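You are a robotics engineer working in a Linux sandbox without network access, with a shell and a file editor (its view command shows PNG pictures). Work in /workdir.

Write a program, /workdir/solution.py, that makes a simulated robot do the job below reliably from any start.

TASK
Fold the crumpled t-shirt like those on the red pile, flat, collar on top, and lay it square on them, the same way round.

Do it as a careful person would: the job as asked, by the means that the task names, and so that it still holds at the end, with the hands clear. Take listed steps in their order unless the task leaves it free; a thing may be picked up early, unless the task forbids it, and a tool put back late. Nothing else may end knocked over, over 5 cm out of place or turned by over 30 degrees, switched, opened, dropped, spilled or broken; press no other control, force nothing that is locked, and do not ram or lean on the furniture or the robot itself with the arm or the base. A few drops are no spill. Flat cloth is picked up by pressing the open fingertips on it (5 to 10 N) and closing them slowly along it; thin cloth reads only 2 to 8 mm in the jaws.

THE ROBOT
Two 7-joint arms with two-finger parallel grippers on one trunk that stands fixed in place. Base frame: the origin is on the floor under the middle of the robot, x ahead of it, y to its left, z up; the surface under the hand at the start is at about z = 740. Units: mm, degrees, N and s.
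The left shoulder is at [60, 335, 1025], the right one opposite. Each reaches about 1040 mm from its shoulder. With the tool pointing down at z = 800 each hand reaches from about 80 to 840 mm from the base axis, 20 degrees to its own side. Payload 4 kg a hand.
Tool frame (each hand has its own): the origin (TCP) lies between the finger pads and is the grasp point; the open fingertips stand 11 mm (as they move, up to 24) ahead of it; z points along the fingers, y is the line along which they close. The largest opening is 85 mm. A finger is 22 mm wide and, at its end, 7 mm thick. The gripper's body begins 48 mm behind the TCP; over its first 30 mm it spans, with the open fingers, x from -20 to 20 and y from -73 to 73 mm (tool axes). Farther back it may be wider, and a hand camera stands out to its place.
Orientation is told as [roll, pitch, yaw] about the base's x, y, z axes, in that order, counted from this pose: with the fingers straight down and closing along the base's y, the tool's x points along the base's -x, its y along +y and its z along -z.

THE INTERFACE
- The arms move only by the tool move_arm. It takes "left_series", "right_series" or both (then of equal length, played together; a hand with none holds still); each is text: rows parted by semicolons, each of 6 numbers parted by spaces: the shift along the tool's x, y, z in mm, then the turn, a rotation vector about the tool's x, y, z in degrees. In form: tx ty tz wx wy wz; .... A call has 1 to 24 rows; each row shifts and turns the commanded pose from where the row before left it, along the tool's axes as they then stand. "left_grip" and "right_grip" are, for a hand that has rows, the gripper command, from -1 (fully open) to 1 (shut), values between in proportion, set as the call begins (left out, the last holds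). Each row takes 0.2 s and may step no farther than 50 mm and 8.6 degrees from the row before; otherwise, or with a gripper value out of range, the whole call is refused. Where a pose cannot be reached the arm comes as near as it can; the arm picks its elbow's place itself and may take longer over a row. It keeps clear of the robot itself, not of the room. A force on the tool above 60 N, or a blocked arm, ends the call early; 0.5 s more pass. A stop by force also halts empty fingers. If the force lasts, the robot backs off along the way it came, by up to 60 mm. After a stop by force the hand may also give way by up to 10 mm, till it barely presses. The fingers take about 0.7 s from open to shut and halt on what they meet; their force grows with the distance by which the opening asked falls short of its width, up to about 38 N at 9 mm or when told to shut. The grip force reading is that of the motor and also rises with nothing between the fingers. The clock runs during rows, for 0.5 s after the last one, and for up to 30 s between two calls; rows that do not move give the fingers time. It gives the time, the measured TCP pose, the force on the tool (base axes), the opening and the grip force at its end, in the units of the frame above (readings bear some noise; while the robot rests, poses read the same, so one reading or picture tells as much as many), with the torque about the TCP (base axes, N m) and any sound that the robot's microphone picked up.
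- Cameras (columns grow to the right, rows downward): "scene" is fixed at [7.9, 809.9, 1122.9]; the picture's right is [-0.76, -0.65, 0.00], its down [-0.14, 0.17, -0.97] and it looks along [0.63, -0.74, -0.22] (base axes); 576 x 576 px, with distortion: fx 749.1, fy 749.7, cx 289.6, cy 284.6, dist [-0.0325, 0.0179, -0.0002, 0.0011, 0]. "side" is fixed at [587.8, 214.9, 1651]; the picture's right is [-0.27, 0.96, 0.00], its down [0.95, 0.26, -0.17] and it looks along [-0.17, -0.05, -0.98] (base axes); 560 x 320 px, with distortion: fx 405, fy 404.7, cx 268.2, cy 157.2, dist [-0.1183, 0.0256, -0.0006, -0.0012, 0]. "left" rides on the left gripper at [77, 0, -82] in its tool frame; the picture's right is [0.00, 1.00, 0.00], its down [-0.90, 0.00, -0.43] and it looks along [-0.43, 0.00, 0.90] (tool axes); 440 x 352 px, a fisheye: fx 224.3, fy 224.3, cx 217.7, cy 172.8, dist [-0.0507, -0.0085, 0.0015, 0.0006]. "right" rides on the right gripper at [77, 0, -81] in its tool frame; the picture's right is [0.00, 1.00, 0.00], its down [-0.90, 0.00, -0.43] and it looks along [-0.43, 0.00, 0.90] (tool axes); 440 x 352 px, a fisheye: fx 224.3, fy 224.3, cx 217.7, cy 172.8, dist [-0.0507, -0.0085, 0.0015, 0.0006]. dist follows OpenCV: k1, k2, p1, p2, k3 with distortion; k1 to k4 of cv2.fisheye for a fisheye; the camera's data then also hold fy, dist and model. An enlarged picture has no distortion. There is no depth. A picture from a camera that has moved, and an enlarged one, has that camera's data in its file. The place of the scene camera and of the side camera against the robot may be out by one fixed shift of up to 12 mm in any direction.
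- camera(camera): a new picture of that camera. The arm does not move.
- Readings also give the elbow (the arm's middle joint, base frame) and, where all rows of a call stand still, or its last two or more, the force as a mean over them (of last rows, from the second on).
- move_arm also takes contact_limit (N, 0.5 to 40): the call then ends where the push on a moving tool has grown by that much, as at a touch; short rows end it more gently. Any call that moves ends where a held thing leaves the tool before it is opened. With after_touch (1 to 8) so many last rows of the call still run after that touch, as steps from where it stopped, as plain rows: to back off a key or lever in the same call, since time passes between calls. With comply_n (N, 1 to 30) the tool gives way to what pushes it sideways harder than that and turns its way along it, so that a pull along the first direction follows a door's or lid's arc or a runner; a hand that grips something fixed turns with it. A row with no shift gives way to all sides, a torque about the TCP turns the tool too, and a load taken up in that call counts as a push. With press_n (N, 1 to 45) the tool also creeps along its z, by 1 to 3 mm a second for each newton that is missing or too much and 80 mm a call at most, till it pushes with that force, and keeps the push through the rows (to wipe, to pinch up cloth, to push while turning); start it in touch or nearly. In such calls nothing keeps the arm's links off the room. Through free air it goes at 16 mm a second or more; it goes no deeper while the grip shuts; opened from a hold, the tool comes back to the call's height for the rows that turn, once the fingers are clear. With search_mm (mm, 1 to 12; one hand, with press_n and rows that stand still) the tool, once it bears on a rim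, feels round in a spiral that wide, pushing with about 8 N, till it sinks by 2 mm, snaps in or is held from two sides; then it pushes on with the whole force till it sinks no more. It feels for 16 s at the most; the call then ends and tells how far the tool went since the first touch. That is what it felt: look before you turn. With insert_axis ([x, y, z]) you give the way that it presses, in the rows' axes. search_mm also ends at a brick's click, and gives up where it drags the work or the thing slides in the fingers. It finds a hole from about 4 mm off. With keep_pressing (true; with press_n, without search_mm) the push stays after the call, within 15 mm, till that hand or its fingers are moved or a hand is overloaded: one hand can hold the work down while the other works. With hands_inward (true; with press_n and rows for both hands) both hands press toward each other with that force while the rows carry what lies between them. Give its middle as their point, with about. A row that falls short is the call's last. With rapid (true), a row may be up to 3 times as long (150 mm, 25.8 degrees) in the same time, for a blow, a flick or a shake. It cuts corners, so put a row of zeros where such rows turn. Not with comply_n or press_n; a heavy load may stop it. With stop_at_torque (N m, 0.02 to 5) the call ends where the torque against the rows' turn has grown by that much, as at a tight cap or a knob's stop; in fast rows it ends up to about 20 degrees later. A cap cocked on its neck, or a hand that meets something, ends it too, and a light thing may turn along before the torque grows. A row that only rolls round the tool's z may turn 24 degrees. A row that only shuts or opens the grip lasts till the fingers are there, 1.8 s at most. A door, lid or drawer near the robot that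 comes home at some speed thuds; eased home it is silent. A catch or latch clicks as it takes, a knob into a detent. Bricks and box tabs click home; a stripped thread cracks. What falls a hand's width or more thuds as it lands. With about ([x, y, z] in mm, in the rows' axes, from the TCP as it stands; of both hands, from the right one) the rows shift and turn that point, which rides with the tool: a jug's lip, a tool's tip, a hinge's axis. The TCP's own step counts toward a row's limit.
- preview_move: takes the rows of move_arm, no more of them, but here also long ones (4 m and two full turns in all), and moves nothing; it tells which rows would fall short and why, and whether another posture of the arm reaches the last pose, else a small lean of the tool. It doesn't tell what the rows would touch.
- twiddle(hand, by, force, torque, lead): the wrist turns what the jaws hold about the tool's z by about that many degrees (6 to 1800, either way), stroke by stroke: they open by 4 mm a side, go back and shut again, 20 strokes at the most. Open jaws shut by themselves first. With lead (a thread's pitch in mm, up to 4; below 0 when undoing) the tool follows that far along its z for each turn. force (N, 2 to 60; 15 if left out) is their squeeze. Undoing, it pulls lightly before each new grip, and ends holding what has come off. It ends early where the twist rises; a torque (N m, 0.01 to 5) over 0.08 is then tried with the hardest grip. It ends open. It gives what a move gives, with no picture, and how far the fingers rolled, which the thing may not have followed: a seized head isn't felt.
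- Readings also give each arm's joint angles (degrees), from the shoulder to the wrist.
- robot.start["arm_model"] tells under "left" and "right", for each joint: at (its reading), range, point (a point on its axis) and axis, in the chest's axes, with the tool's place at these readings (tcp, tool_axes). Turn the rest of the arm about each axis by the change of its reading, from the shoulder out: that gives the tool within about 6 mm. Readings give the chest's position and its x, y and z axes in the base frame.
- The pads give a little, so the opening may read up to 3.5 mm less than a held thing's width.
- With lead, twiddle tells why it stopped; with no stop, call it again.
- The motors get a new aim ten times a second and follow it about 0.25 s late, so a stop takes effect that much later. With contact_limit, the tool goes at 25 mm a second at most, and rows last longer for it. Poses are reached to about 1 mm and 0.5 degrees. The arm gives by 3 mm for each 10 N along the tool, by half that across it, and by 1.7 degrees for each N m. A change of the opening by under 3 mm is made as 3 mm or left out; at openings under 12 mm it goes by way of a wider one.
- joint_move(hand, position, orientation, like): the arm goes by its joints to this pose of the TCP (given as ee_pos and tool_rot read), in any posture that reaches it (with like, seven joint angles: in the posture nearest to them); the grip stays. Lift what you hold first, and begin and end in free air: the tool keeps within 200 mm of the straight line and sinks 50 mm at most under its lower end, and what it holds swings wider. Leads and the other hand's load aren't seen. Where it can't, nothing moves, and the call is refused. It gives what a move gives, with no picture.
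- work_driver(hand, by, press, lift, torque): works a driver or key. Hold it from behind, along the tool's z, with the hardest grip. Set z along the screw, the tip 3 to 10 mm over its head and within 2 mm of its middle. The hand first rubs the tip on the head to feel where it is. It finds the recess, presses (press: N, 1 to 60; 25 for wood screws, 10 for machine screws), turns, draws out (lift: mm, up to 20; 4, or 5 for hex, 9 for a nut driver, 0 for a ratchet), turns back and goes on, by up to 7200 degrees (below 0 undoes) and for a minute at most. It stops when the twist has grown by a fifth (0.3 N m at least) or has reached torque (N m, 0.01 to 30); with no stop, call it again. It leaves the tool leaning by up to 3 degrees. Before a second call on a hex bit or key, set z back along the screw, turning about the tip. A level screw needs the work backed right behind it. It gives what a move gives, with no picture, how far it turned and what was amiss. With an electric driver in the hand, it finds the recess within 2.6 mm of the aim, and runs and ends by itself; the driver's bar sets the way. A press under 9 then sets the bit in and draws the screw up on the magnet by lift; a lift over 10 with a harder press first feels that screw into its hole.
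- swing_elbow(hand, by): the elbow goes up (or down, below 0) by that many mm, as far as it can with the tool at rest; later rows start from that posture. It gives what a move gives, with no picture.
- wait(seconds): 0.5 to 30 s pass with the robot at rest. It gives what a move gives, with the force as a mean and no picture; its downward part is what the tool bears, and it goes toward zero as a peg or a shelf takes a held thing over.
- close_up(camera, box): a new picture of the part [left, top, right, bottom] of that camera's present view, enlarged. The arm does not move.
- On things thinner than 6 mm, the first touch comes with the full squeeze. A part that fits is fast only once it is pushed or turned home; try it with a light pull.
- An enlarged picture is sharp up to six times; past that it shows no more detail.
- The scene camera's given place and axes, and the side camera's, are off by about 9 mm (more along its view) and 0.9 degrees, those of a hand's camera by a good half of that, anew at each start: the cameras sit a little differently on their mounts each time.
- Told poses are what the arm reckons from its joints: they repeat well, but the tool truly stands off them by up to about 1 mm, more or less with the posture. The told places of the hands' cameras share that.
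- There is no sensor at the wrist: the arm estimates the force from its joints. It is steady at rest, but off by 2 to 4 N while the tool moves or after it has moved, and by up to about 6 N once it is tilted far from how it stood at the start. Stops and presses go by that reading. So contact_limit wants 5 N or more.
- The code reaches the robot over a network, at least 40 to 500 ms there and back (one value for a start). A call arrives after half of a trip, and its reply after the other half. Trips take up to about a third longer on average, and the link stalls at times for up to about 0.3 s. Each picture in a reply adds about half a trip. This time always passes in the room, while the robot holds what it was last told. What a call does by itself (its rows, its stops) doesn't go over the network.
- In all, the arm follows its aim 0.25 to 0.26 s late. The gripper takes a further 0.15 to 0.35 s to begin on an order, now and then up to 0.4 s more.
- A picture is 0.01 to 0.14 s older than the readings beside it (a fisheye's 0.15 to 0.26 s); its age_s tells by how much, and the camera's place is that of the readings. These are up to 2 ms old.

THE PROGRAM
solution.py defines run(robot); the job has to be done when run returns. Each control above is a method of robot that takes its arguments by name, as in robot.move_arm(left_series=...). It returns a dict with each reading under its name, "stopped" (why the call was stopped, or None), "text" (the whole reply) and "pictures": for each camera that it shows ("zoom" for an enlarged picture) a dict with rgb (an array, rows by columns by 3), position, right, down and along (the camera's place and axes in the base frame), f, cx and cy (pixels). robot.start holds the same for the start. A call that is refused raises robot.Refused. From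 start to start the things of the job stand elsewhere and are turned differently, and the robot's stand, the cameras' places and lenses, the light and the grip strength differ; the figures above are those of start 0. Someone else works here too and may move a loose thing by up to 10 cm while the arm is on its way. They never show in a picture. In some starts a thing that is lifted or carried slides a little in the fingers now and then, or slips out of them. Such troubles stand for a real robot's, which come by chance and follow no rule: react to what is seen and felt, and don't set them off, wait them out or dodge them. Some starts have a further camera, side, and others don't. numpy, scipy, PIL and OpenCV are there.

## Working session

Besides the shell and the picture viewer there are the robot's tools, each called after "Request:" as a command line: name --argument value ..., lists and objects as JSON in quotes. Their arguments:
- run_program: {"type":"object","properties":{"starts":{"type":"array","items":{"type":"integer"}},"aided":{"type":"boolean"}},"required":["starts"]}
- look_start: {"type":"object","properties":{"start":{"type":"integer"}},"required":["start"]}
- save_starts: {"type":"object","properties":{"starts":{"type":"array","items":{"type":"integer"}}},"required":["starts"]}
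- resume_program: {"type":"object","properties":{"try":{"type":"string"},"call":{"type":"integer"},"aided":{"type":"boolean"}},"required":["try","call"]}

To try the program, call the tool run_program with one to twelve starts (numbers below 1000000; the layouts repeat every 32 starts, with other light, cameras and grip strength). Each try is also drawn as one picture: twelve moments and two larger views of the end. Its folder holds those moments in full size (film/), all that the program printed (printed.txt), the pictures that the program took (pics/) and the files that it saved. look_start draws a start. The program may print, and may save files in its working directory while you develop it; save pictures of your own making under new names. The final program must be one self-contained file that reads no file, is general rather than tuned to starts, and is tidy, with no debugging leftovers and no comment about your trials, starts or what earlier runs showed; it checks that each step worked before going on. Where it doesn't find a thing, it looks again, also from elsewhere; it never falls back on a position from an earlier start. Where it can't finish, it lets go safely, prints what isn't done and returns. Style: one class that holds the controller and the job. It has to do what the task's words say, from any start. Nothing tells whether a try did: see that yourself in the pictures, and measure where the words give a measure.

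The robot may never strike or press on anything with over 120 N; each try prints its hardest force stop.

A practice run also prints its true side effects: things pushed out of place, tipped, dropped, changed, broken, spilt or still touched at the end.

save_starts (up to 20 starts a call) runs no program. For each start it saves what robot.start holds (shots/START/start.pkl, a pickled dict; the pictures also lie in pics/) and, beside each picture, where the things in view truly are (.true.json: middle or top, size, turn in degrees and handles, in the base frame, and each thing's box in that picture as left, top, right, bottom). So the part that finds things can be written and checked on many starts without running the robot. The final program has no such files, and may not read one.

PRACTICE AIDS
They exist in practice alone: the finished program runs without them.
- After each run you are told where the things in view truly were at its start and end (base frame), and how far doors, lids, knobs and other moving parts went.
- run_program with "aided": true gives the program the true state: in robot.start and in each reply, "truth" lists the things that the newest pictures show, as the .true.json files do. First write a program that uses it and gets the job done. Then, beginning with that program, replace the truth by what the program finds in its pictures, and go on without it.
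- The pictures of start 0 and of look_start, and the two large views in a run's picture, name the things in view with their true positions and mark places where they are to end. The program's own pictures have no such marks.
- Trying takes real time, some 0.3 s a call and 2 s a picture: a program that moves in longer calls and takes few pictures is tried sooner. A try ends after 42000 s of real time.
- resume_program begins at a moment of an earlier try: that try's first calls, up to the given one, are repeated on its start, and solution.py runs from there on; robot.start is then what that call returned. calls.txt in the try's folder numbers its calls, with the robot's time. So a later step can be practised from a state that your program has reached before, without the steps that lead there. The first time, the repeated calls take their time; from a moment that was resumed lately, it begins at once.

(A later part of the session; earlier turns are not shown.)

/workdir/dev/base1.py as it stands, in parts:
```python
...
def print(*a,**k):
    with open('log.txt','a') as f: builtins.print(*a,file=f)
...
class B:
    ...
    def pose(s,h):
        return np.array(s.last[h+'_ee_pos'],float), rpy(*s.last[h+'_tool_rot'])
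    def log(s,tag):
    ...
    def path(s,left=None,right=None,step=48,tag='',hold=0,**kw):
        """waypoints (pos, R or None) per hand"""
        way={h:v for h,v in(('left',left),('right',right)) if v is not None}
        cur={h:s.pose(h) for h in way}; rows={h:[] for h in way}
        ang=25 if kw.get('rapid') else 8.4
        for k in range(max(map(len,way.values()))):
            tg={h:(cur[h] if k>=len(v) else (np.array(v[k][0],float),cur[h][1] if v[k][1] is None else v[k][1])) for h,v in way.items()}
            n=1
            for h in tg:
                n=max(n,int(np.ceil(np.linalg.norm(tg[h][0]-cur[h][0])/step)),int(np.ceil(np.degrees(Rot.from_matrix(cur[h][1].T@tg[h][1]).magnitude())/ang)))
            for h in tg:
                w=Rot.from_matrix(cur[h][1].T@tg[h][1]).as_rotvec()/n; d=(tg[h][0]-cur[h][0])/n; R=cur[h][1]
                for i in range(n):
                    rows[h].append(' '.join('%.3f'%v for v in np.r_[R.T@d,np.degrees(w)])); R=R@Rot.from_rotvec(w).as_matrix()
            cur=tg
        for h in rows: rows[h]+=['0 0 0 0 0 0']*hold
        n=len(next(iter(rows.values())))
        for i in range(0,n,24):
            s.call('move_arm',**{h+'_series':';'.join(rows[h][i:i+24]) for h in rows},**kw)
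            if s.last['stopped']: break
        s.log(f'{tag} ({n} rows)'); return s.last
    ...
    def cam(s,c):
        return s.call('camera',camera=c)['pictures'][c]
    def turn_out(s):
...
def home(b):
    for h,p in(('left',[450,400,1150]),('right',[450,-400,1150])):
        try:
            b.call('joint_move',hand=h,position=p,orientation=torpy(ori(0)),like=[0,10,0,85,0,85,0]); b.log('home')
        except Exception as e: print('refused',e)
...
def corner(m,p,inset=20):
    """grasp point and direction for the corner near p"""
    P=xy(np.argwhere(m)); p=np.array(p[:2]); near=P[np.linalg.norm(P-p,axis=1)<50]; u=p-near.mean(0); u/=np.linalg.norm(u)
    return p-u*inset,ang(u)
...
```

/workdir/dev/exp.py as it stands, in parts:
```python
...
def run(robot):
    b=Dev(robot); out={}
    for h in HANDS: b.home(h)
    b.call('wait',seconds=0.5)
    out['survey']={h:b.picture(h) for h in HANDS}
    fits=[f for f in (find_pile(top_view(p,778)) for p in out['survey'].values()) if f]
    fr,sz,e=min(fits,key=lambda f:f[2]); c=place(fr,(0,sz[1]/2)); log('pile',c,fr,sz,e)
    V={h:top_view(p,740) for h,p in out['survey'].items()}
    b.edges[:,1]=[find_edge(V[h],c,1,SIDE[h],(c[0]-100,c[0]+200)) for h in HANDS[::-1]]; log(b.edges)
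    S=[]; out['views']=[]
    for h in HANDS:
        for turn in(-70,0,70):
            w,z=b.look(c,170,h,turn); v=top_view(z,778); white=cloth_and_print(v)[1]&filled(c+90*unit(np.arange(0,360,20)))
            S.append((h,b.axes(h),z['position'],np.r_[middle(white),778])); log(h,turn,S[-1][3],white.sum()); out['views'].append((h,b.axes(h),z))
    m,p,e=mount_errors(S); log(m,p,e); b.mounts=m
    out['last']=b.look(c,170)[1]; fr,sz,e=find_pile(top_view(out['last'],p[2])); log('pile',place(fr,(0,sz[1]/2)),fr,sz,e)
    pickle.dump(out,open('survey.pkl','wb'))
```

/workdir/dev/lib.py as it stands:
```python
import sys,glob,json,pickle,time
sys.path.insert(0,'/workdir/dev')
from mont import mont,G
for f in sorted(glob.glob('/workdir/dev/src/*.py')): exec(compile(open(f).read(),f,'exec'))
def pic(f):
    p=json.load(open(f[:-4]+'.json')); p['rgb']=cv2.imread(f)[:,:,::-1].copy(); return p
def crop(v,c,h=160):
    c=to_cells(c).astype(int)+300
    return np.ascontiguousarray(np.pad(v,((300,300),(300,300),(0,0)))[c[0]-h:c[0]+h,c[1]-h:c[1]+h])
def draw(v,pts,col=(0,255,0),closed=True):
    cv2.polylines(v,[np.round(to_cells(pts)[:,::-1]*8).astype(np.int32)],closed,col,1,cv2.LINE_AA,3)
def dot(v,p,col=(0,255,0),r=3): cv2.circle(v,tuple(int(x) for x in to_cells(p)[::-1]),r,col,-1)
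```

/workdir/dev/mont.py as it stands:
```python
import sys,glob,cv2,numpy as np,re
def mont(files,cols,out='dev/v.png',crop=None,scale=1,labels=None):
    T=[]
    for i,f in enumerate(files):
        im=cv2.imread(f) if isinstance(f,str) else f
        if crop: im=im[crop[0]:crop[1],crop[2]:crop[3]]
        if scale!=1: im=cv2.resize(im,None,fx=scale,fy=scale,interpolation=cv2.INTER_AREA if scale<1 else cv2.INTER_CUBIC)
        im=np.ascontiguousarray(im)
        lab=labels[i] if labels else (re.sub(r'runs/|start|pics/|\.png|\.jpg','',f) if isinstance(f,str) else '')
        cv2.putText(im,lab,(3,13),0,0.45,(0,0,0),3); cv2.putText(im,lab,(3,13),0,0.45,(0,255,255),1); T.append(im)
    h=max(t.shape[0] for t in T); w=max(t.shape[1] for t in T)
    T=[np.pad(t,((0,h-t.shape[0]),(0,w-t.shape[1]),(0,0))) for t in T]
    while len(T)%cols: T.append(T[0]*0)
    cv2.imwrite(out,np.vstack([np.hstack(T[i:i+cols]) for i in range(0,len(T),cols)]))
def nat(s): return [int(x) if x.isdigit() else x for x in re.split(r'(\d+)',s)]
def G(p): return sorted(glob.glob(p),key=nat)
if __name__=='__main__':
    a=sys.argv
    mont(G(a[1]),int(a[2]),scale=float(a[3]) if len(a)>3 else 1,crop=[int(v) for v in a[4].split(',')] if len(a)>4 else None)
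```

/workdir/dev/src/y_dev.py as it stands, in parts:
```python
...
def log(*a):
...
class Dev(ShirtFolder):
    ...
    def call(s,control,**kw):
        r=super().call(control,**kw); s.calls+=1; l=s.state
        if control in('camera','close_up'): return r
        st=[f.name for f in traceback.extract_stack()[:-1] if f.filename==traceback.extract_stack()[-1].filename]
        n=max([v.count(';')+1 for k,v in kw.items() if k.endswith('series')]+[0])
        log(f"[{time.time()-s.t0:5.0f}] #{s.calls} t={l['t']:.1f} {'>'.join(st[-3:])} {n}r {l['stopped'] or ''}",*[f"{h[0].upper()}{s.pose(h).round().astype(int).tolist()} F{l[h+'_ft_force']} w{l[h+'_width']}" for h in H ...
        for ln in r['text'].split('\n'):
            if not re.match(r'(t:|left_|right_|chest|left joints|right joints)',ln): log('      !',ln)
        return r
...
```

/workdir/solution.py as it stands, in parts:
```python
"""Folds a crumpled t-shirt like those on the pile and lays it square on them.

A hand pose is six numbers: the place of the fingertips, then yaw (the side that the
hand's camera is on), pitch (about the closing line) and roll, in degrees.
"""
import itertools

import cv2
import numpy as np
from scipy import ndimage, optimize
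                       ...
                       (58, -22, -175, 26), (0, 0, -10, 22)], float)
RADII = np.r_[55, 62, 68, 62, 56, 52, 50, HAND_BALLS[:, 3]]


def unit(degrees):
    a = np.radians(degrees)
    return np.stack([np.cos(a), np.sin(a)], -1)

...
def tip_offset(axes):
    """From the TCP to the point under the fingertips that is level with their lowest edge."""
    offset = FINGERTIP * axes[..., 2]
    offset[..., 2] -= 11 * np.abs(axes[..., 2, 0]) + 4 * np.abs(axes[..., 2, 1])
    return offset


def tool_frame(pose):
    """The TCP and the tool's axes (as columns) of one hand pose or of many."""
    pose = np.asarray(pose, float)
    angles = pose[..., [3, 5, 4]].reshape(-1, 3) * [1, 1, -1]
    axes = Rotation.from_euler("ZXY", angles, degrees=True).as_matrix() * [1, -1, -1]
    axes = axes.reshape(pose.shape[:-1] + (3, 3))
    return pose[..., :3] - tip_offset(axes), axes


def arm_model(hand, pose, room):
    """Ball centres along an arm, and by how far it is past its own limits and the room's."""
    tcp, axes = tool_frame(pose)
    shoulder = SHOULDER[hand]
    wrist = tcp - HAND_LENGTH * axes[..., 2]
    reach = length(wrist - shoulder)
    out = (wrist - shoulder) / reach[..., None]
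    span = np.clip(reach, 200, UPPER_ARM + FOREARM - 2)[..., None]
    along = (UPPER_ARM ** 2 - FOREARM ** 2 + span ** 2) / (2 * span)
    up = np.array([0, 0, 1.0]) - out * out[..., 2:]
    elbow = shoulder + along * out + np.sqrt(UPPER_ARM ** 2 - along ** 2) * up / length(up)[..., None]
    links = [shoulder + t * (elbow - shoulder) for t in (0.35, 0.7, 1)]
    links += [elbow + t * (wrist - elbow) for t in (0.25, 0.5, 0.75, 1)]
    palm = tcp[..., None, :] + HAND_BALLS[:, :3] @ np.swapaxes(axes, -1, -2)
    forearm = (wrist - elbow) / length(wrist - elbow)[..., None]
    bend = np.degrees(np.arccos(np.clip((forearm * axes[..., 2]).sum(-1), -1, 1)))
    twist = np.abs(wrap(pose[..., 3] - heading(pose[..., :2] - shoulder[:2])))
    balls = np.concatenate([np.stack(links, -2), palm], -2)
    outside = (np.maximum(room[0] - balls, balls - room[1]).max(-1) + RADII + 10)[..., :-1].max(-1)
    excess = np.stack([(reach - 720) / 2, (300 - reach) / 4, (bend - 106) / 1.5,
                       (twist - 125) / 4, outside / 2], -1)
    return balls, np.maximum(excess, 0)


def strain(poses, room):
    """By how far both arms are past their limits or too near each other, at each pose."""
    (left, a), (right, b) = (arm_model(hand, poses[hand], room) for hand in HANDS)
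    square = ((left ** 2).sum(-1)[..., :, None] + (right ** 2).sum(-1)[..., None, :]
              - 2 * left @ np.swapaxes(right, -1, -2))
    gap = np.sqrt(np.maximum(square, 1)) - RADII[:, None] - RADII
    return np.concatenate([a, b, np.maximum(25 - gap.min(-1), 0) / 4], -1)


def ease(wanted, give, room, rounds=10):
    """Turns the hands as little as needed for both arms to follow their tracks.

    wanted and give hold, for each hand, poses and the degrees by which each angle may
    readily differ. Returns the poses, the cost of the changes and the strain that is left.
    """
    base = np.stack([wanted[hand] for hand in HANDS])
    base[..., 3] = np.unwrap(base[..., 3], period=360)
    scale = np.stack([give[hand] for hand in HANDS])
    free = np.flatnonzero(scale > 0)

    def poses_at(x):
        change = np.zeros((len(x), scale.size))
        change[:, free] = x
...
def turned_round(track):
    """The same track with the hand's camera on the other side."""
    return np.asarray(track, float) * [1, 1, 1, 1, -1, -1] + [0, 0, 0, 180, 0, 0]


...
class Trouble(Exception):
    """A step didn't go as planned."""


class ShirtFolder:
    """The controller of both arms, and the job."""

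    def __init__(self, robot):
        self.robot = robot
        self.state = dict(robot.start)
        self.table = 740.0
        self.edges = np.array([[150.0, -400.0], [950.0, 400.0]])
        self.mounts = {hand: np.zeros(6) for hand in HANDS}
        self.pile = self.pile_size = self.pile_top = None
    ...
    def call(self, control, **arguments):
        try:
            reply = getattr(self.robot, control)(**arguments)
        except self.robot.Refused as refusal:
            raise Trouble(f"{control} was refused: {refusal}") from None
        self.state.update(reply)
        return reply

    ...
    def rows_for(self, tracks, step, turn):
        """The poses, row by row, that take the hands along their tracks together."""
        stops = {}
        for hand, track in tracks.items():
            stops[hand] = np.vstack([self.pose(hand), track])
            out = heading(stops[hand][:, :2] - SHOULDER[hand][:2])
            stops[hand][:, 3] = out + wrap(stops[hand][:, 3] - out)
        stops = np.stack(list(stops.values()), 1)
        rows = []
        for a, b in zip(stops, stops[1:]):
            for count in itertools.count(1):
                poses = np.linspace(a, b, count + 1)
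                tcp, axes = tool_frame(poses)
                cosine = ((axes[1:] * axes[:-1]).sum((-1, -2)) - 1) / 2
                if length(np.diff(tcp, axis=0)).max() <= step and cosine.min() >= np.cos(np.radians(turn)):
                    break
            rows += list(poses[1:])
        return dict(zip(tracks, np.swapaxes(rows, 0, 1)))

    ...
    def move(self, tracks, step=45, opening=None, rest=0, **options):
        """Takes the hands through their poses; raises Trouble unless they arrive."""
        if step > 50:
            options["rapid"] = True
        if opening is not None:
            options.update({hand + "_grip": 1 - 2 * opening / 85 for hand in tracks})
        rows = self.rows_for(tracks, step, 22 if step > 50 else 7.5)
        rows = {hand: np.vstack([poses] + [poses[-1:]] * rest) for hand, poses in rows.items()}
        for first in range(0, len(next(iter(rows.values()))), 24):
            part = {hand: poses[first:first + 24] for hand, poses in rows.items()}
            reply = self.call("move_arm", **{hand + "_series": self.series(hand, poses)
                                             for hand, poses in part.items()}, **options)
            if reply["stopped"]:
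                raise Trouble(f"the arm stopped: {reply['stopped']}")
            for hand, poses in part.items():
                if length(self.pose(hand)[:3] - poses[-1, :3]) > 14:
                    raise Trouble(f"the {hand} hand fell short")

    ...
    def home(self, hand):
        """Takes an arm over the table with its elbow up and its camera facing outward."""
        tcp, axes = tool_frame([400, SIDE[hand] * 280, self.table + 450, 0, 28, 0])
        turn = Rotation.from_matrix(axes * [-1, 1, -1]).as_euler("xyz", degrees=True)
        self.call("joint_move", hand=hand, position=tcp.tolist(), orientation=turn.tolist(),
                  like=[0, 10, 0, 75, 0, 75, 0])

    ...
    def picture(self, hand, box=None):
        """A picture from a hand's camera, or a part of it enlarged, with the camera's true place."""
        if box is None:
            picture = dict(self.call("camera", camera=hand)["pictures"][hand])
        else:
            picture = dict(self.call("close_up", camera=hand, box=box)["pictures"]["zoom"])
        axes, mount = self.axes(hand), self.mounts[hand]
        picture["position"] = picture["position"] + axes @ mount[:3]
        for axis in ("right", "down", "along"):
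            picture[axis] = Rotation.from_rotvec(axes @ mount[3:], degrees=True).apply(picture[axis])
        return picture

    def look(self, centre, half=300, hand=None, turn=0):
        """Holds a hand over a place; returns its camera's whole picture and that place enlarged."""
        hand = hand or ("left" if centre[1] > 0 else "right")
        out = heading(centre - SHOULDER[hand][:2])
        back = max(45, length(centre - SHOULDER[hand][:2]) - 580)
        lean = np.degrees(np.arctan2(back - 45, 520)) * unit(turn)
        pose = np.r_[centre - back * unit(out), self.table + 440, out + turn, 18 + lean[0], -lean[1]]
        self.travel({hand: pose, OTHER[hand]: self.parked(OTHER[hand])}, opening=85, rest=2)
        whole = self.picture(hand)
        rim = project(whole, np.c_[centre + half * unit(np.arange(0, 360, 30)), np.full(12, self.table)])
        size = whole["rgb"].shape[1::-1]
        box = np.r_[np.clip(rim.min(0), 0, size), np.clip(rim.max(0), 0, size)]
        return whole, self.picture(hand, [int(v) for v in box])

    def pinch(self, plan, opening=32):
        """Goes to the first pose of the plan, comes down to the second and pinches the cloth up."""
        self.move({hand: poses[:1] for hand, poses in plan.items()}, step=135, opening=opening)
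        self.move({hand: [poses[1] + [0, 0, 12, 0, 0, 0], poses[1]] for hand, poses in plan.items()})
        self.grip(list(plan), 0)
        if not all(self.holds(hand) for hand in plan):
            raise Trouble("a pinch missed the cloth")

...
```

```bash
cd /workdir && cp -r dev/src dev/src_old && cat > dev/src/a_head.py <<'P'
"""Folds a crumpled t-shirt like those on the pile and lays it square on them.

The shirt is hung up and laid out again until it lies flat with its print up. Then both sides
are tucked under, and it is picked up across its middle, which halves it, and laid on the pile.

A hand pose is six numbers: the place of the fingertips, then yaw (the side that the hand's
camera is on), pitch (about the closing line) and roll, in degrees. A frame is a place on the
table and a heading; its coordinates run to the left of that heading and back against it.
"""
import itertools

import cv2
import numpy as np
from scipy import ndimage, optimize
from scipy.spatial.transform import Rotation

HANDS = ("left", "right")
OTHER = {"left": "right", "right": "left"}
SIDE = {"left": 1, "right": -1}
TABLE = 740.0


# Plane geometry

def unit(degrees):
    a = np.radians(degrees)
    return np.stack([np.cos(a), np.sin(a)], -1)


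def heading(v):
    return np.degrees(np.arctan2(v[..., 1], v[..., 0]))


def wrap(degrees, period=360):
    return (degrees + period / 2) % period - period / 2


def length(v):
    return np.linalg.norm(v, axis=-1)


def place(frame, points):
    """A frame's coordinates as places on the table."""
    points = np.asarray(points, float)
    return frame[..., :2] + points[..., :1] * unit(frame[..., 2] + 90) - points[..., 1:2] * unit(frame[..., 2])


def within(frame, points):
    """Places on the table in a frame's coordinates."""
    return (points - frame[:2]) @ np.stack([unit(frame[2] + 90), -unit(frame[2])], -1)


def box_distance(points, low, high):
    """The distance of points from a box, negative inside it."""
    beyond = np.maximum(low - points, points - high)
    return length(np.maximum(beyond, 0)) + np.minimum(beyond.max(-1), 0)


def mirrored(half):
    half = np.array(half, float)
    return np.vstack([half, half[::-1] * [-1, 1]])


def resample(polygon, spacing):
    ring = np.vstack([polygon, polygon[:1]])
    run = np.r_[0, np.cumsum(length(np.diff(ring, axis=0)))]
    at = np.linspace(0, run[-1], int(run[-1] / spacing), endpoint=False)
    return np.stack([np.interp(at, run, ring[:, k]) for k in (0, 1)], -1)


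# The arms

SHOULDER = {"left": np.array([60.0, 335.0, 1025.0]), "right": np.array([60.0, -335.0, 1025.0])}
UPPER_ARM, FOREARM, HAND_LENGTH, FINGERTIP = 420.0, 315.0, 309.5, 24.0
# Balls that cover a hand, the fingers last: place in the tool's axes, and radius.
HAND_BALLS = np.array([(0, 0, -245, 46), (0, 0, -185, 46), (0, 0, -130, 44), (0, 35, -70, 32),
                       (0, -35, -70, 32), (77, 0, -90, 28), (58, 22, -175, 26),
                       (58, -22, -175, 26), (0, 0, -10, 22)], float)
RADII = np.r_[55, 62, 68, 62, 56, 52, 50, HAND_BALLS[:, 3]]


def tip_offset(axes):
    """From the TCP to the point under the fingertips that is level with their lowest edge."""
    offset = FINGERTIP * axes[..., 2]
    offset[..., 2] -= 11 * np.abs(axes[..., 2, 0]) + 4 * np.abs(axes[..., 2, 1])
    return offset


def tool_frame(pose):
    """The TCP and the tool's axes (as columns) of one hand pose or of many."""
    pose = np.asarray(pose, float)
    angles = pose[..., [3, 5, 4]].reshape(-1, 3) * [1, 1, -1]
    axes = Rotation.from_euler("ZXY", angles, degrees=True).as_matrix() * [1, -1, -1]
    axes = axes.reshape(pose.shape[:-1] + (3, 3))
    return pose[..., :3] - tip_offset(axes), axes


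def arm_model(hand, pose, clearance):
    """Ball centres along an arm, and by how far it is past its own limits and the room's."""
    tcp, axes = tool_frame(pose)
    shoulder = SHOULDER[hand]
    wrist = tcp - HAND_LENGTH * axes[..., 2]
    reach = length(wrist - shoulder)
    out = (wrist - shoulder) / reach[..., None]
    span = np.clip(reach, 200, UPPER_ARM + FOREARM - 2)[..., None]
    along = (UPPER_ARM ** 2 - FOREARM ** 2 + span ** 2) / (2 * span)
    up = np.array([0, 0, 1.0]) - out * out[..., 2:]
    elbow = shoulder + along * out + np.sqrt(UPPER_ARM ** 2 - along ** 2) * up / length(up)[..., None]
    links = [shoulder + t * (elbow - shoulder) for t in (0.35, 0.7, 1)]
    links += [elbow + t * (wrist - elbow) for t in (0.25, 0.5, 0.75, 1)]
    palm = tcp[..., None, :] + HAND_BALLS[:, :3] @ np.swapaxes(axes, -1, -2)
    forearm = (wrist - elbow) / length(wrist - elbow)[..., None]
    bend = np.degrees(np.arccos(np.clip((forearm * axes[..., 2]).sum(-1), -1, 1)))
    twist = np.abs(wrap(pose[..., 3] - heading(pose[..., :2] - shoulder[:2])))
    balls = np.concatenate([np.stack(links, -2), palm], -2)
    crowded = (RADII + 10 - clearance(balls))[..., :-1].max(-1)
    excess = np.stack([(reach - 720) / 2, (300 - reach) / 4, (bend - 106) / 1.5,
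                       (twist - 125) / 4, crowded / 2], -1)
    return balls, np.maximum(excess, 0)


def strain(poses, clearance):
    """By how far both arms are past their limits or too near each other, at each pose."""
    (left, a), (right, b) = (arm_model(hand, poses[hand], clearance) for hand in HANDS)
    square = ((left ** 2).sum(-1)[..., :, None] + (right ** 2).sum(-1)[..., None, :]
              - 2 * left @ np.swapaxes(right, -1, -2))
    gap = np.sqrt(np.maximum(square, 1)) - RADII[:, None] - RADII
    return np.concatenate([a, b, np.maximum(25 - gap.min(-1), 0) / 4], -1)


def ease(wanted, give, clearance, rounds=12):
    """Turns the hands as little as needed for both arms to follow their tracks.

    wanted and give hold, for each hand, poses and the degrees by which each angle may
    readily differ. Returns the poses, the cost of the changes and the strain that is left.
    """
    base = np.stack([wanted[hand] for hand in HANDS])
    base[..., 3] = np.unwrap(base[..., 3], period=360)
    scale = np.stack([give[hand] for hand in HANDS])
    free = np.flatnonzero(scale > 0)

    def poses_at(x):
        change = np.zeros((len(x), scale.size))
        change[:, free] = x
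        change = change.reshape((-1,) + scale.shape) * scale
        return base + np.concatenate([0 * change, change], -1), change

    def strain_along(poses):
        between = [poses[:, :, :-1] + t * np.diff(poses, axis=2) for t in (1 / 3, 2 / 3)]
        return strain(dict(zip(HANDS, np.swapaxes(np.concatenate([poses] + between, 2), 0, 1))), clearance)

    def residuals(x):
        poses, change = poses_at(x)
        drift = np.diff(change, axis=2) / [30, 18, 30]
        return np.hstack([x, drift.reshape(len(x), -1), strain_along(poses).reshape(len(x), -1)])

    x = np.zeros(len(free))
    for _ in range(rounds):
        r = residuals(x + np.vstack([0 * x, 1e-3 * np.eye(len(x))]))
        jacobian = (r[1:] - r[0]).T / 1e-3
        step = -np.linalg.solve(jacobian.T @ jacobian, jacobian.T @ r[0])
        tries = x + np.array([0, 0.05, 0.15, 0.35, 0.65, 1])[:, None] * step
        costs = (residuals(tries) ** 2).sum(1)
        x = tries[costs.argmin()]
        if costs.min() > 0.995 * costs[0]:
            break
    poses = poses_at(x[None])[0]
    return dict(zip(HANDS, poses[0])), float(costs.min()), float(strain_along(poses).max())


def turned_round(track):
    """The same track with the hand's camera on the other side."""
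    return np.asarray(track, float) * [1, 1, 1, 1, -1, -1] + [0, 0, 0, 180, 0, 0]


def effort_table():
    """How hard a place is to reach, by its distance from the shoulder and its height (20 mm steps)."""
    far, high, lean = np.meshgrid(np.arange(0, 1400, 20), np.arange(0, 640, 20), np.arange(-47, 70, 5), indexing="ij")
    poses = np.stack([60 + far, 335 + 0 * far, TABLE + high, 0 * far, lean, 0 * far], -1).astype(float)
    excess = arm_model("left", poses, lambda points: points[..., 2] - TABLE)[1]
    return np.minimum((lean / 30) ** 2 + (excess ** 2).sum(-1) / 4, 300).min(-1)


EFFORT = effort_table()


def effort(tips):
    """A quick estimate of how hard it is to have the given hands at these places and heights."""
    total = 0
    for hand, tip in tips.items():
        arm = tip[..., :2] - SHOULDER[hand][:2]
        total += ndimage.map_coordinates(EFFORT, [length(arm) / 20, tip[..., 2] / 20], order=1, mode="nearest")
        if OTHER[hand] in tips:
            other = tips[OTHER[hand]][..., :2] - SHOULDER[hand][:2]
            beside = SIDE[hand] * (other[..., 0] * arm[..., 1] - other[..., 1] * arm[..., 0]) / length(arm)
            before = np.clip((length(arm) - length(other)) / 150, 0, 1)
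            total += (before * np.maximum(150 + 0.1 * tip[..., 2] - beside, 0) / 35) ** 2
    return total


def pair_effort(first, second):
    return np.minimum(*(effort(dict(zip(order, (first, second)))) for order in (HANDS, HANDS[::-1])))


def raised(frames, points):
    """Points given as two frame coordinates and a height, in each of many frames."""
    points = np.asarray(points, float)
    flat = place(frames[:, None], points)
    return np.dstack([flat, np.broadcast_to(points[:, 2], flat.shape[:2])])

P
cat > dev/src/b_see.py <<'P'

# The shirt, in a frame at its collar

HALF_OUTLINE = np.array([(0, 12), (25, 9), (49, 0), (75, 17), (130, 40), (185, 68), (240, 102),
                         (193, 177), (156, 175), (153, 428)], float)
OUTLINE = mirrored(HALF_OUTLINE)
HALF_BODY, SHIRT_LENGTH = HALF_OUTLINE[-1]
SLEEVE_TIP, PRINT_MIDDLE = HALF_OUTLINE[6], np.array([0.0, 122.0])


def tucked(points, left, right):
    """Outline points as they lie once the sides beyond these two lines are folded away."""
    x = np.clip(points[:, 0], right, left)
    top = np.interp(np.abs(x), *HALF_OUTLINE[:7].T)
    return np.stack([x, np.maximum(points[:, 1], top)], -1)


def packet_outline(width, depth):
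    """The outline of a folded shirt."""
    shoulder = (width / 2, np.interp(width / 2, *HALF_OUTLINE[:7].T))
    return mirrored([*HALF_OUTLINE[:4], shoulder, (width / 2, depth - 6), (width / 2 - 6, depth)])


# Pictures. Top views have GRID millimetres a pixel, x up and y to the left, from this corner.

GRID, CORNER, VIEW_SHAPE = 2.0, np.array([1100.0, 1100.0]), (500, 1050)


def to_table(cells):
    return CORNER - GRID * np.asarray(cells, float)


def to_cells(points):
    return (CORNER - np.asarray(points, float)) / GRID


VIEW_POINTS = to_table(np.moveaxis(np.indices(VIEW_SHAPE), 0, -1))


def project(picture, points):
    """Pixels of points in the base frame; those out of sight get negative ones."""
    d = points - np.asarray(picture["position"])
    x, y, z = (d @ np.asarray(picture[axis]) for axis in ("right", "down", "along"))
    if picture.get("model") == "fisheye":
        radius = np.hypot(x, y) + 1e-9
        angle = np.arctan2(radius, z)
        scale = angle * np.polyval([*picture["dist"][::-1], 1], angle ** 2) / radius
        hidden = angle > 1.3
    else:
        scale, hidden = 1 / np.maximum(z, 1e-6), z <= 0
    pixels = np.stack([x * scale * picture["f"] + picture["cx"],
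                       y * scale * picture.get("fy", picture["f"]) + picture["cy"]], -1)
    pixels[hidden] = -1e4
    return pixels


def top_view(picture, height):
    """The picture as it falls on a level plane; black where it shows nothing."""
    pixels = project(picture, np.dstack([VIEW_POINTS, np.full(VIEW_SHAPE, height)])).astype(np.float32)
    return cv2.remap(np.ascontiguousarray(picture["rgb"]), pixels[..., 0], pixels[..., 1], cv2.INTER_LINEAR)


def regions(mask, least):
    """The connected parts of a mask that cover so many square millimetres, the largest first."""
    labels, count = ndimage.label(mask)
    sizes = np.bincount(labels.ravel(), minlength=count + 1)[1:] * GRID ** 2
    return [labels == k + 1 for k in np.argsort(-sizes) if sizes[k] >= least]


def area(mask):
    return mask.sum() * GRID ** 2


def middle(mask):
    return VIEW_POINTS[mask].mean(0)


def filled(polygon):
    mask = np.zeros(VIEW_SHAPE, np.uint8)
    cv2.fillPoly(mask, [np.round(to_cells(polygon)[:, ::-1] * 16).astype(np.int32)], 1, shift=4)
    return mask > 0


def grown(mask, by):
    return cv2.distanceTransform((~mask).astype(np.uint8), cv2.DIST_L2, 5) <= by / GRID


def contour(mask):
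    """The outer edge of a mask's largest part, anticlockwise, in steps of 4 mm."""
    found = cv2.findContours(mask.astype(np.uint8), cv2.RETR_EXTERNAL, cv2.CHAIN_APPROX_NONE)[0]
    points = to_table(max(found, key=cv2.contourArea)[:, 0, ::-1])
    points = ndimage.gaussian_filter1d(points, 1, axis=0, mode="wrap")
    return resample(points if cv2.contourArea(points.astype(np.float32), True) > 0 else points[::-1], 4)


def edge_distance(mask):
    """A function that gives the distance of table points from the mask's edge, negative inside."""
    inside = mask.astype(np.uint8)
    field = cv2.distanceTransform(1 - inside, cv2.DIST_L2, 5) - cv2.distanceTransform(inside, cv2.DIST_L2, 5)
    field = GRID * (field - np.sign(field) / 2)
    return lambda points: ndimage.map_coordinates(field, np.moveaxis(to_cells(points), -1, 0), order=1, mode="nearest")


def red_mask(image):
    r, g, b = np.moveaxis(cv2.GaussianBlur(image.astype(np.float32), (0, 0), 0.8), -1, 0)
    return (r > 1.55 * g + 5) & (r > 1.4 * b + 5)


def cloth_and_print(view):
    """Where a top view shows cloth, and where the white print on it."""
    red = red_mask(view)
    holes = ndimage.binary_fill_holes(red) & ~red
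    for gap in regions(holes, 5000):
        holes &= ~gap
    bright = view[..., 1] > (1.7 * np.median(view[..., 1][red]) if red.any() else 0)
    return red | holes, holes & bright


def find_edge(views, inside, axis, sign, span):
    """The coordinate at which the table ends, going from a point on it along one base axis.

    span is the range of the other coordinate over which the edge is looked for.
    """
    first, last = np.sort((CORNER[1 - axis] - np.array(span)) / GRID).astype(int)
    steps = []
    for view in views:
        shade = np.log(cv2.GaussianBlur(view.astype(np.float32), (0, 0), 1.5) + 8)
        step = np.abs(np.roll(shade, 4, axis) - np.roll(shade, -4, axis)).max(-1)
        steps.append(np.where(grown(red_mask(view), 40) | grown(view.max(-1) == 0, 16), 0, step))
    profile = np.percentile(np.moveaxis(np.max(steps, 0), axis, 0)[:, max(first, 0):last], 30, axis=1)
    cells = np.arange(int(to_cells(inside)[axis]), 4 if sign > 0 else len(profile) - 5, -sign)
    found = np.flatnonzero(profile[cells] > 0.06)
    cells = cells[found[0]:found[0] + 9] if len(found) else cells[-1:]
    return CORNER[axis] - GRID * cells[profile[cells].argmax()]


def mount_errors(sightings):
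    """How each hand's camera truly sits, from views of one point.

    A sighting is a hand, its tool's axes, its camera's told place and a point on the line of
    sight. Returns a shift and a turn for each hand, the point, and the largest misfit.
    """
    spread = np.array([3, 3, 3, 0.3, 0.3, 0.3])

    def misfit(p):
        errors = []
        for hand, axes, position, seen in sightings:
            mount = p[3:].reshape(2, 6)[HANDS.index(hand)] * spread
            ray = Rotation.from_rotvec(axes @ mount[3:], degrees=True).apply(seen - position)
            errors += list(np.cross(p[:3] - position - axes @ mount[:3], ray / length(ray)))
        return np.r_[errors, p[3:]]

    fit = optimize.least_squares(misfit, np.r_[sightings[0][3], np.zeros(12)])
    return dict(zip(HANDS, fit.x[3:].reshape(2, 6) * spread)), fit.x[:3], np.abs(fit.fun[:-12]).max()


def robust_fit(misfit, start):
    """Fits a frame and further lengths, heeding outliers less and less."""
    for scale in (12, 3):
        start = optimize.least_squares(misfit, start, loss="cauchy", f_scale=scale,
                                       x_scale=[1, 1, 0.3] + [1] * (len(start) - 3)).x
    return start


def fit_packet(mask, centre, headings):
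    """Frame, width and depth of the folded shirt round that place, and the fit's mean error."""
    distance, size = edge_distance(mask), np.array([180.0, 220.0])
    points = resample(packet_outline(*size), 6)

    def misfit(p):
        return np.r_[distance(place(p[:3], points * p[3:] / size)), 0.3 * (p[3:] - size)]

    fits = [robust_fit(misfit, np.r_[centre + size[1] / 2 * unit(a), a, size]) for a in headings]
    return min(((p[:3], p[3:], np.minimum(np.abs(misfit(p)), 8).mean()) for p in fits), key=lambda fit: fit[2])


def find_pile(view, near=None):
    """The best fit of a folded shirt round any print in the view (or near a place), or None."""
    cloth, white = cloth_and_print(view)
    prints = [middle(part & white) for part in regions(grown(white, 12), 3000)]
    fits = [fit_packet(cloth, centre, range(0, 360, 45)) for centre in prints
            if near is None or length(centre - near) < 170]
    return min((fit for fit in fits if fit[2] < 4), key=lambda fit: fit[2], default=None)


def fit_outline(mask, frame, lines, visible):
    """Fits the shirt's outline to the mask; lines holds the fold line of each tucked side.

    Returns the frame, the lines, and the outline's visible points with their errors.
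    """
    distance, points = edge_distance(mask), resample(OUTLINE, 8)

    def outline(p):
        limit = {1: 999, -1: 999, **dict(zip(lines, p[3:]))}
        return tucked(points, limit[1], -limit[-1])

    def misfit(p):
        return distance(place(p[:3], outline(p))) * weight

    p = np.r_[frame, list(lines.values())]
    seen = visible(place(p[:3], outline(p)))
    weight = seen * np.where(np.abs(outline(p)[:, 0]) > HALF_BODY + 8, 0.4, 1)
    p = robust_fit(misfit, p)
    return p[:3], dict(zip(lines, p[3:])), outline(p)[seen], distance(place(p[:3], outline(p)))[seen]


def corners(edge):
    """The indices of a contour's outward corners, and by how many degrees it turns at each point."""
    turn = wrap(heading(np.roll(edge, -9, 0) - edge) - heading(edge - np.roll(edge, 9, 0)))
    return np.flatnonzero((turn > 45) & (turn == ndimage.maximum_filter1d(turn, 15, mode="wrap"))), turn


def find_hem(mask):
    """The hem's corners, the shirt's left one first, if it lies stretched out; else None."""
    edge, distance = contour(mask), edge_distance(mask)
    best, found = 1.0, None
    for i, j in itertools.permutations(corners(edge)[0], 2):
        width, up = length(edge[j] - edge[i]), heading(edge[j] - edge[i]) + 90
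        if 250 < width < 335 and (j - i) % len(edge) * 4 < 1.25 * width:
            bow = np.abs(distance(np.linspace(edge[i], edge[j], 20))).mean()
            sides = [edge[(i - 32) % len(edge)] - edge[(i - 8) % len(edge)],
                     edge[(j + 32) % len(edge)] - edge[(j + 8) % len(edge)]]
            slant = np.abs(wrap(heading(np.array(sides)) - up)).max()
            score = max(bow / 16, slant / 28, abs(width - 2 * HALF_BODY) / 60)
            if score < best:
                best, found = score, (edge[i], edge[j])
    return found


def find_pinch(mask, tip, yaws=range(0, 180, 15)):
    """Place and yaw of the pinch nearest to a tip that has both fingertips on the cloth."""
    offsets = np.stack(np.meshgrid(*[np.arange(-90, 91, 3)] * 2, yaws), -1).reshape(-1, 3)
    frames = offsets + np.r_[tip, 0]
    fingers = place(frames[:, None], mirrored([(19, -8), (19, 8)]))
    off_cloth = np.maximum(edge_distance(mask)(fingers) + 4, 0).sum(-1)
    return frames[(length(offsets[:, :2]) + 2 * off_cloth).argmin()]

P
cat > dev/src/c_ctl.py <<'P'

class Trouble(Exception):
    """A step didn't go as planned."""


class ShirtFolder:
    """The controller of both arms, and the job."""

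    def __init__(self, robot):
        self.robot = robot
        self.state = dict(robot.start)
        self.mounts = {hand: np.zeros(6) for hand in HANDS}
        self.edges = np.array([[150.0, -350.0], [950.0, 450.0]])
        self.pile, self.pile_size, self.pile_top = None, None, TABLE + 36
        self.shirt_place = None

    # The room

    @property
    def pile_middle(self):
        return place(self.pile, (0, self.pile_size[1] / 2))

    def pile_distance(self, points):
        """The distance of places on the table from the pile, negative on it."""
        half, depth = self.pile_size[0] / 2 + 8, self.pile_size[1] + 8
        return box_distance(within(self.pile, points), np.array([-half, -8]), np.array([half, depth]))

    def table_margin(self, points):
        return -box_distance(points, *self.edges)

    def clearance(self, points):
        """The distance of points from the table, the pile and what may stand round the table."""
        x, y, z = np.moveaxis(points, -1, 0)
        (_, right), (far, left) = self.edges
        free = np.minimum.reduce([z - TABLE, far - x, left + 220 - y, y - right + 220])
        if self.pile is None:
            return free
        return np.minimum(free, np.hypot(np.maximum(self.pile_distance(points[..., :2]), 0),
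                                         np.maximum(z - self.pile_top - 6, 0)))

    # Moving the arms

    def call(self, control, **arguments):
        try:
            reply = getattr(self.robot, control)(**arguments)
        except self.robot.Refused as refusal:
            raise Trouble(f"{control} was refused: {refusal}") from None
        self.state.update(reply)
        return reply

    def axes(self, hand):
        return Rotation.from_euler("xyz", self.state[hand + "_tool_rot"], degrees=True).as_matrix() * [-1, 1, -1]

    def pose(self, hand):
        axes = self.axes(hand)
        yaw, roll, pitch = Rotation.from_matrix(axes * [1, -1, -1]).as_euler("ZXY", degrees=True)
        return np.r_[self.state[hand + "_ee_pos"] + tip_offset(axes), yaw, -pitch, roll]

    def holds(self, hand):
        return 0.7 < self.state[hand + "_width"] < 18

    def rows_for(self, tracks, step, turn):
        """The poses, row by row, that take the hands along their tracks together."""
        stops = {}
        for hand, track in tracks.items():
            stops[hand] = np.vstack([self.pose(hand), track])
            out = heading(stops[hand][:, :2] - SHOULDER[hand][:2])
            stops[hand][:, 3] = out + wrap(stops[hand][:, 3] - out)
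        stops = np.stack(list(stops.values()), 1)
        rows = []
        for a, b in zip(stops, stops[1:]):
            for count in itertools.count(1):
                poses = np.linspace(a, b, count + 1)
                tcp, axes = tool_frame(poses)
                cosine = ((axes[1:] * axes[:-1]).sum((-1, -2)) - 1) / 2
                if length(np.diff(tcp, axis=0)).max() <= step and cosine.min() >= np.cos(np.radians(turn)):
                    break
            rows += list(poses[1:])
        return dict(zip(tracks, np.swapaxes(rows, 0, 1)))

    def series(self, hand, poses):
        tcp, axes = tool_frame(np.vstack([self.pose(hand), poses]))
        back = np.swapaxes(axes[:-1], 1, 2)
        shifts = (back @ np.diff(tcp, axis=0)[..., None])[..., 0]
        turns = Rotation.from_matrix(back @ axes[1:]).as_rotvec(degrees=True)
        return ";".join(" ".join(f"{v:.3f}" for v in row) for row in np.hstack([shifts, turns]))

    def move(self, tracks, step=45, opening=None, rest=0, **options):
        """Takes the hands through their poses. Returns whether a touch (contact_limit) ended it."""
        if step > 50:
            options["rapid"] = True
        if opening is not None:
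            options.update({hand + "_grip": 1 - 2 * opening / 85 for hand in tracks})
        while True:
            rows = self.rows_for(tracks, step, 22 if step > 50 else 7.5)
            rows = {hand: np.vstack([poses] + [poses[-1:]] * rest) for hand, poses in rows.items()}
            part = {hand: poses[:24] for hand, poses in rows.items()}
            stopped = self.call("move_arm", **{hand + "_series": self.series(hand, poses)
                                               for hand, poses in part.items()}, **options)["stopped"]
            if stopped and "contact_limit" in options and "as was asked" in stopped:
                return True
            if stopped:
                raise Trouble(f"the arm {stopped}")
            for hand, poses in part.items():
                if length(self.pose(hand)[:3] - poses[-1, :3]) > 16:
                    raise Trouble(f"the {hand} hand fell short")
            tracks, rest = {hand: poses[24:] for hand, poses in rows.items()}, 0
            if not len(next(iter(tracks.values()))):
                return False

    def grip(self, hands, opening):
        self.call("move_arm", **{hand + "_series": "0 0 0 0 0 0" for hand in hands},
                  **{hand + "_grip": 1 - 2 * opening / 85 for hand in hands})

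    def parked(self, hand):
        y = np.clip(SIDE[hand] * 620, self.edges[0, 1] - 80, self.edges[1, 1] + 80)
        return np.array([380, y, TABLE + 330, SIDE[hand] * 30, 0, 0], float)

    def eased(self, tracks, give):
        """Tracks turned as far as reach and clearance demand, their cost and the strain left.

        A hand without a track is taken to be parked.
        """
        count = len(next(iter(tracks.values())))
        wanted = {hand: np.array(tracks.get(hand, [self.parked(hand)] * count), float) for hand in HANDS}
        gives = {hand: np.broadcast_to(give, (count, 3)) * float(hand in tracks) for hand in HANDS}
        poses, cost, left = ease(wanted, gives, self.clearance)
        return {hand: poses[hand] for hand in tracks}, cost, left

    def best_plan(self, tracks, give):
        """Like eased, with each hand's camera on the side that suits the arms best."""
        plans = [(None, np.inf, np.inf)]
        for flips in itertools.product((False, True), repeat=len(tracks)):
            wanted = {hand: turned_round(track) if flip else np.array(track, float)
                      for (hand, track), flip in zip(tracks.items(), flips)}
            twist = [np.abs(wrap(w[:, 3] - heading(w[:, :2] - SHOULDER[hand][:2]))).max()
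                     for hand, w in wanted.items()]
            if max(twist) < 170:
                poses, cost, left = self.eased(wanted, give)
                plans.append((poses, cost + sum(twist) / 200, left))
        return min(plans, key=lambda plan: plan[1])

    def shared_plan(self, tracks, give):
        """The best plan for two tracks, whichever hand takes which."""
        plan, _, left = min((self.best_plan(dict(zip(order, tracks)), give) for order in (HANDS, HANDS[::-1])),
                            key=lambda plan: plan[1])
        if left > 4:
            raise Trouble("the arms can't reach the fold")
        return plan

    def travel(self, goals, **options):
        """A quick move through free air; a hand without a goal is parked."""
        goals = {hand: goals.get(hand, self.parked(hand)) for hand in HANDS}
        tracks = self.rows_for({hand: [pose] for hand, pose in goals.items()}, 250, 50)
        count = len(tracks["left"])
        tracks = self.eased(tracks, np.full((count, 3), 25.0))[0]
        self.move(tracks, step=135, **options)

    def home(self, hand):
        """Takes an arm over the table with its elbow up and its camera facing outward."""
        tcp, axes = tool_frame([400, SIDE[hand] * 280, TABLE + 450, 0, 28, 0])
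        turn = Rotation.from_matrix(axes * [-1, 1, -1]).as_euler("xyz", degrees=True)
        self.call("joint_move", hand=hand, position=tcp.tolist(), orientation=turn.tolist(),
                  like=[0, 10, 0, 75, 0, 75, 0])

    # Handling cloth. A plan holds each hand's poses: over the pinch, at the pinch, those that
    # carry the cloth, and one that leads away after it is let go.

    def touch_down(self, poses):
        """Lowers the hands to their poses, each of them stopping early where it meets something."""
        if self.move({hand: [pose] for hand, pose in poses.items()}, step=10, contact_limit=13):
            for hand, pose in poses.items():
                if len(poses) > 1 and self.state[hand + "_ft_force"][2] < 8:
                    self.touch_down({hand: pose})

    def pinch(self, plan, opening):
        """Presses the open fingertips on the cloth and closes them; once more, deeper, on a miss."""
        self.travel({hand: poses[0] for hand, poses in plan.items()}, opening=opening)
        empty = list(plan)
        for deeper in (0, 1.5):
            self.move({hand: [plan[hand][1] + [0, 0, 22, 0, 0, 0]] for hand in empty}, opening=opening)
            self.touch_down({hand: plan[hand][1] - [0, 0, deeper, 0, 0, 0] for hand in empty})
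            self.grip(empty, 0)
            empty = [hand for hand in plan if not self.holds(hand)]
            if not empty:
                return
        self.grip(plan, opening)
        raise Trouble("a pinch missed the cloth")

    def lay_down(self, tracks, step, release):
        """Follows the tracks to their last pose but one, lets go and leaves by the last."""
        self.move({hand: poses[:-1] for hand, poses in tracks.items()}, step=step)
        self.grip(tracks, release)
        self.move({hand: poses[-1:] for hand, poses in tracks.items()})

    def carry(self, plan, opening, step, release):
        self.pinch(plan, opening)
        self.lay_down({hand: poses[2:] for hand, poses in plan.items()}, step, release)

    # Looking

    def picture(self, hand, box=None):
        """A picture from a hand's camera, or a part of it enlarged, with the camera's true place."""
        if box is None:
            picture = dict(self.call("camera", camera=hand)["pictures"][hand])
        else:
            picture = dict(self.call("close_up", camera=hand, box=box)["pictures"]["zoom"])
        axes, mount = self.axes(hand), self.mounts[hand]
        picture["position"] = picture["position"] + axes @ mount[:3]
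        for axis in ("right", "down", "along"):
            picture[axis] = Rotation.from_rotvec(axes @ mount[3:], degrees=True).apply(picture[axis])
        return picture

    def look(self, centre, half, hand=None, turn=0):
        """Holds a hand over a place; returns its camera's whole picture and that place enlarged."""
        hand = hand or ("left" if centre[1] > 0 else "right")
        out = heading(centre - SHOULDER[hand][:2])
        back = max(45, length(centre - SHOULDER[hand][:2]) - 580)
        lean = np.degrees(np.arctan2(back - 45, 520)) * unit(turn)
        self.travel({hand: np.r_[centre - back * unit(out), TABLE + 440, out + turn, 18 + lean[0], -lean[1]]},
                    opening=85, rest=2)
        whole = self.picture(hand)
        rim = project(whole, np.c_[centre + half * unit(np.arange(0, 360, 30)), np.full(12, TABLE)])
        size = whole["rgb"].shape[1::-1]
        box = np.r_[np.clip(rim.min(0), 0, size), np.clip(rim.max(0), 0, size)]
        return whole, self.picture(hand, [int(v) for v in box])

    def survey(self):
        """Finds the pile, the table's edges and, roughly, the shirt."""
        for hand in HANDS:
            self.home(hand)
        self.call("wait", seconds=0.5)
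        pictures = {hand: self.picture(hand) for hand in HANDS}
        elsewhere = (self.look(np.array([550.0, y]), 300)[0] for y in (-250, 250, 1, 550))
        for group in itertools.chain([pictures.values()], ([picture] for picture in elsewhere)):
            fits = [fit for fit in (find_pile(top_view(picture, self.pile_top)) for picture in group) if fit]
            if fits:
                break
        else:
            raise Trouble("the pile wasn't found")
        self.pile, self.pile_size, _ = min(fits, key=lambda fit: fit[2])
        views, centre = {hand: top_view(picture, TABLE) for hand, picture in pictures.items()}, self.pile_middle
        ends = [find_edge([views[hand]], centre, 1, SIDE[hand], centre[0] + [-80, 250]) for hand in HANDS[::-1]]
        self.edges = np.c_[[find_edge(views.values(), centre, 0, sign, ends) for sign in (-1, 1)], ends]
        self.calibrate()
        self.shirt_place = self.shirt_hint(pictures.values())

    def calibrate(self):
        """Finds how the hands' cameras sit, and the pile's height, from views of its print."""
        for _ in range(3):
            self.measure_pile()
            near_pile = self.pile_distance(VIEW_POINTS) < 0
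            sightings = []
            for hand, turn in itertools.product(HANDS, (-70, 0, 70)):
                picture = self.look(self.pile_middle, 170, hand, turn)[1]
                white = cloth_and_print(top_view(picture, self.pile_top))[1] & near_pile
                if area(white) > 500:
                    sightings.append((hand, self.axes(hand), picture["position"], np.r_[middle(white), self.pile_top]))
            if len(sightings) > 4:
                mounts, point, misfit = mount_errors(sightings)
                if misfit < 2.5:
                    self.mounts, self.pile_top = mounts, point[2]
                    break
        self.measure_pile()

    def measure_pile(self):
        """Brings the pile's frame and size up to date from straight above."""
        for hand, half in ((None, 190), (None, 300), ("left", 300), ("right", 300)):
            fit = find_pile(top_view(self.look(self.pile_middle, half, hand)[1], self.pile_top), self.pile_middle)
            if fit:
                before = self.pile_middle
                self.pile, self.pile_size, _ = fit
                if length(self.pile_middle - before) < 40:
                    return
        if not fit:
            raise Trouble("the pile isn't to be seen")

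    def pile_shadow(self, picture):
        """What the pile covers in a picture's top view of the table."""
        foot = place(self.pile, packet_outline(*self.pile_size))
        eye = picture["position"]
        top = eye[:2] + (foot - eye[:2]) * (eye[2] - TABLE) / (eye[2] - self.pile_top)
        return grown(filled(cv2.convexHull(np.vstack([foot, top]).astype(np.float32))[:, 0]), 14)

    def loose_cloth(self, picture):
        """The largest piece of cloth beside the pile in a picture (or None), and the print in it."""
        cloth, white = cloth_and_print(top_view(picture, TABLE + 3))
        cloth &= ~self.pile_shadow(picture) & (self.table_margin(VIEW_POINTS) > -100)
        parts = regions(ndimage.binary_opening(cloth, iterations=2), 6000)
        if not parts:
            return None, white
        shirt = regions(cloth & grown(parts[0], 10), 0)[0]
        return shirt, white & shirt

    def shirt_hint(self, pictures):
        """About where these pictures show the shirt, or None."""
        found = [mask for mask in (self.loose_cloth(picture)[0] for picture in pictures) if mask is not None]
        return middle(max(found, key=area)) if found else None

    def see_shirt(self):
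        """The shirt's mask and its print in a top view, seen from straight above."""
        elsewhere = [np.array([self.edges[0, 0] + 330, y]) for y in np.linspace(*self.edges[:, 1], 6)[1:-1]]
        for _ in range(8):
            if self.shirt_place is None and not elsewhere:
                break
            centre = elsewhere.pop(0) if self.shirt_place is None else self.shirt_place
            whole, enlarged = self.look(centre, 320)
            fit = find_pile(top_view(whole, self.pile_top), self.pile_middle)
            if fit and length(place(fit[0], (0, fit[1][1] / 2)) - self.pile_middle) > 30:
                self.measure_pile()
                continue
            self.shirt_place = self.shirt_hint([whole])
            shirt, white = self.loose_cloth(enlarged)
            if shirt is not None and self.shirt_place is not None and length(self.shirt_place - centre) < 130:
                if not (grown(shirt, 5) & (top_view(enlarged, TABLE + 3).max(-1) == 0)).any():
                    return shirt, white
        raise Trouble("the shirt wasn't found on the table")

P
cat > dev/src/d_job.py <<'P'
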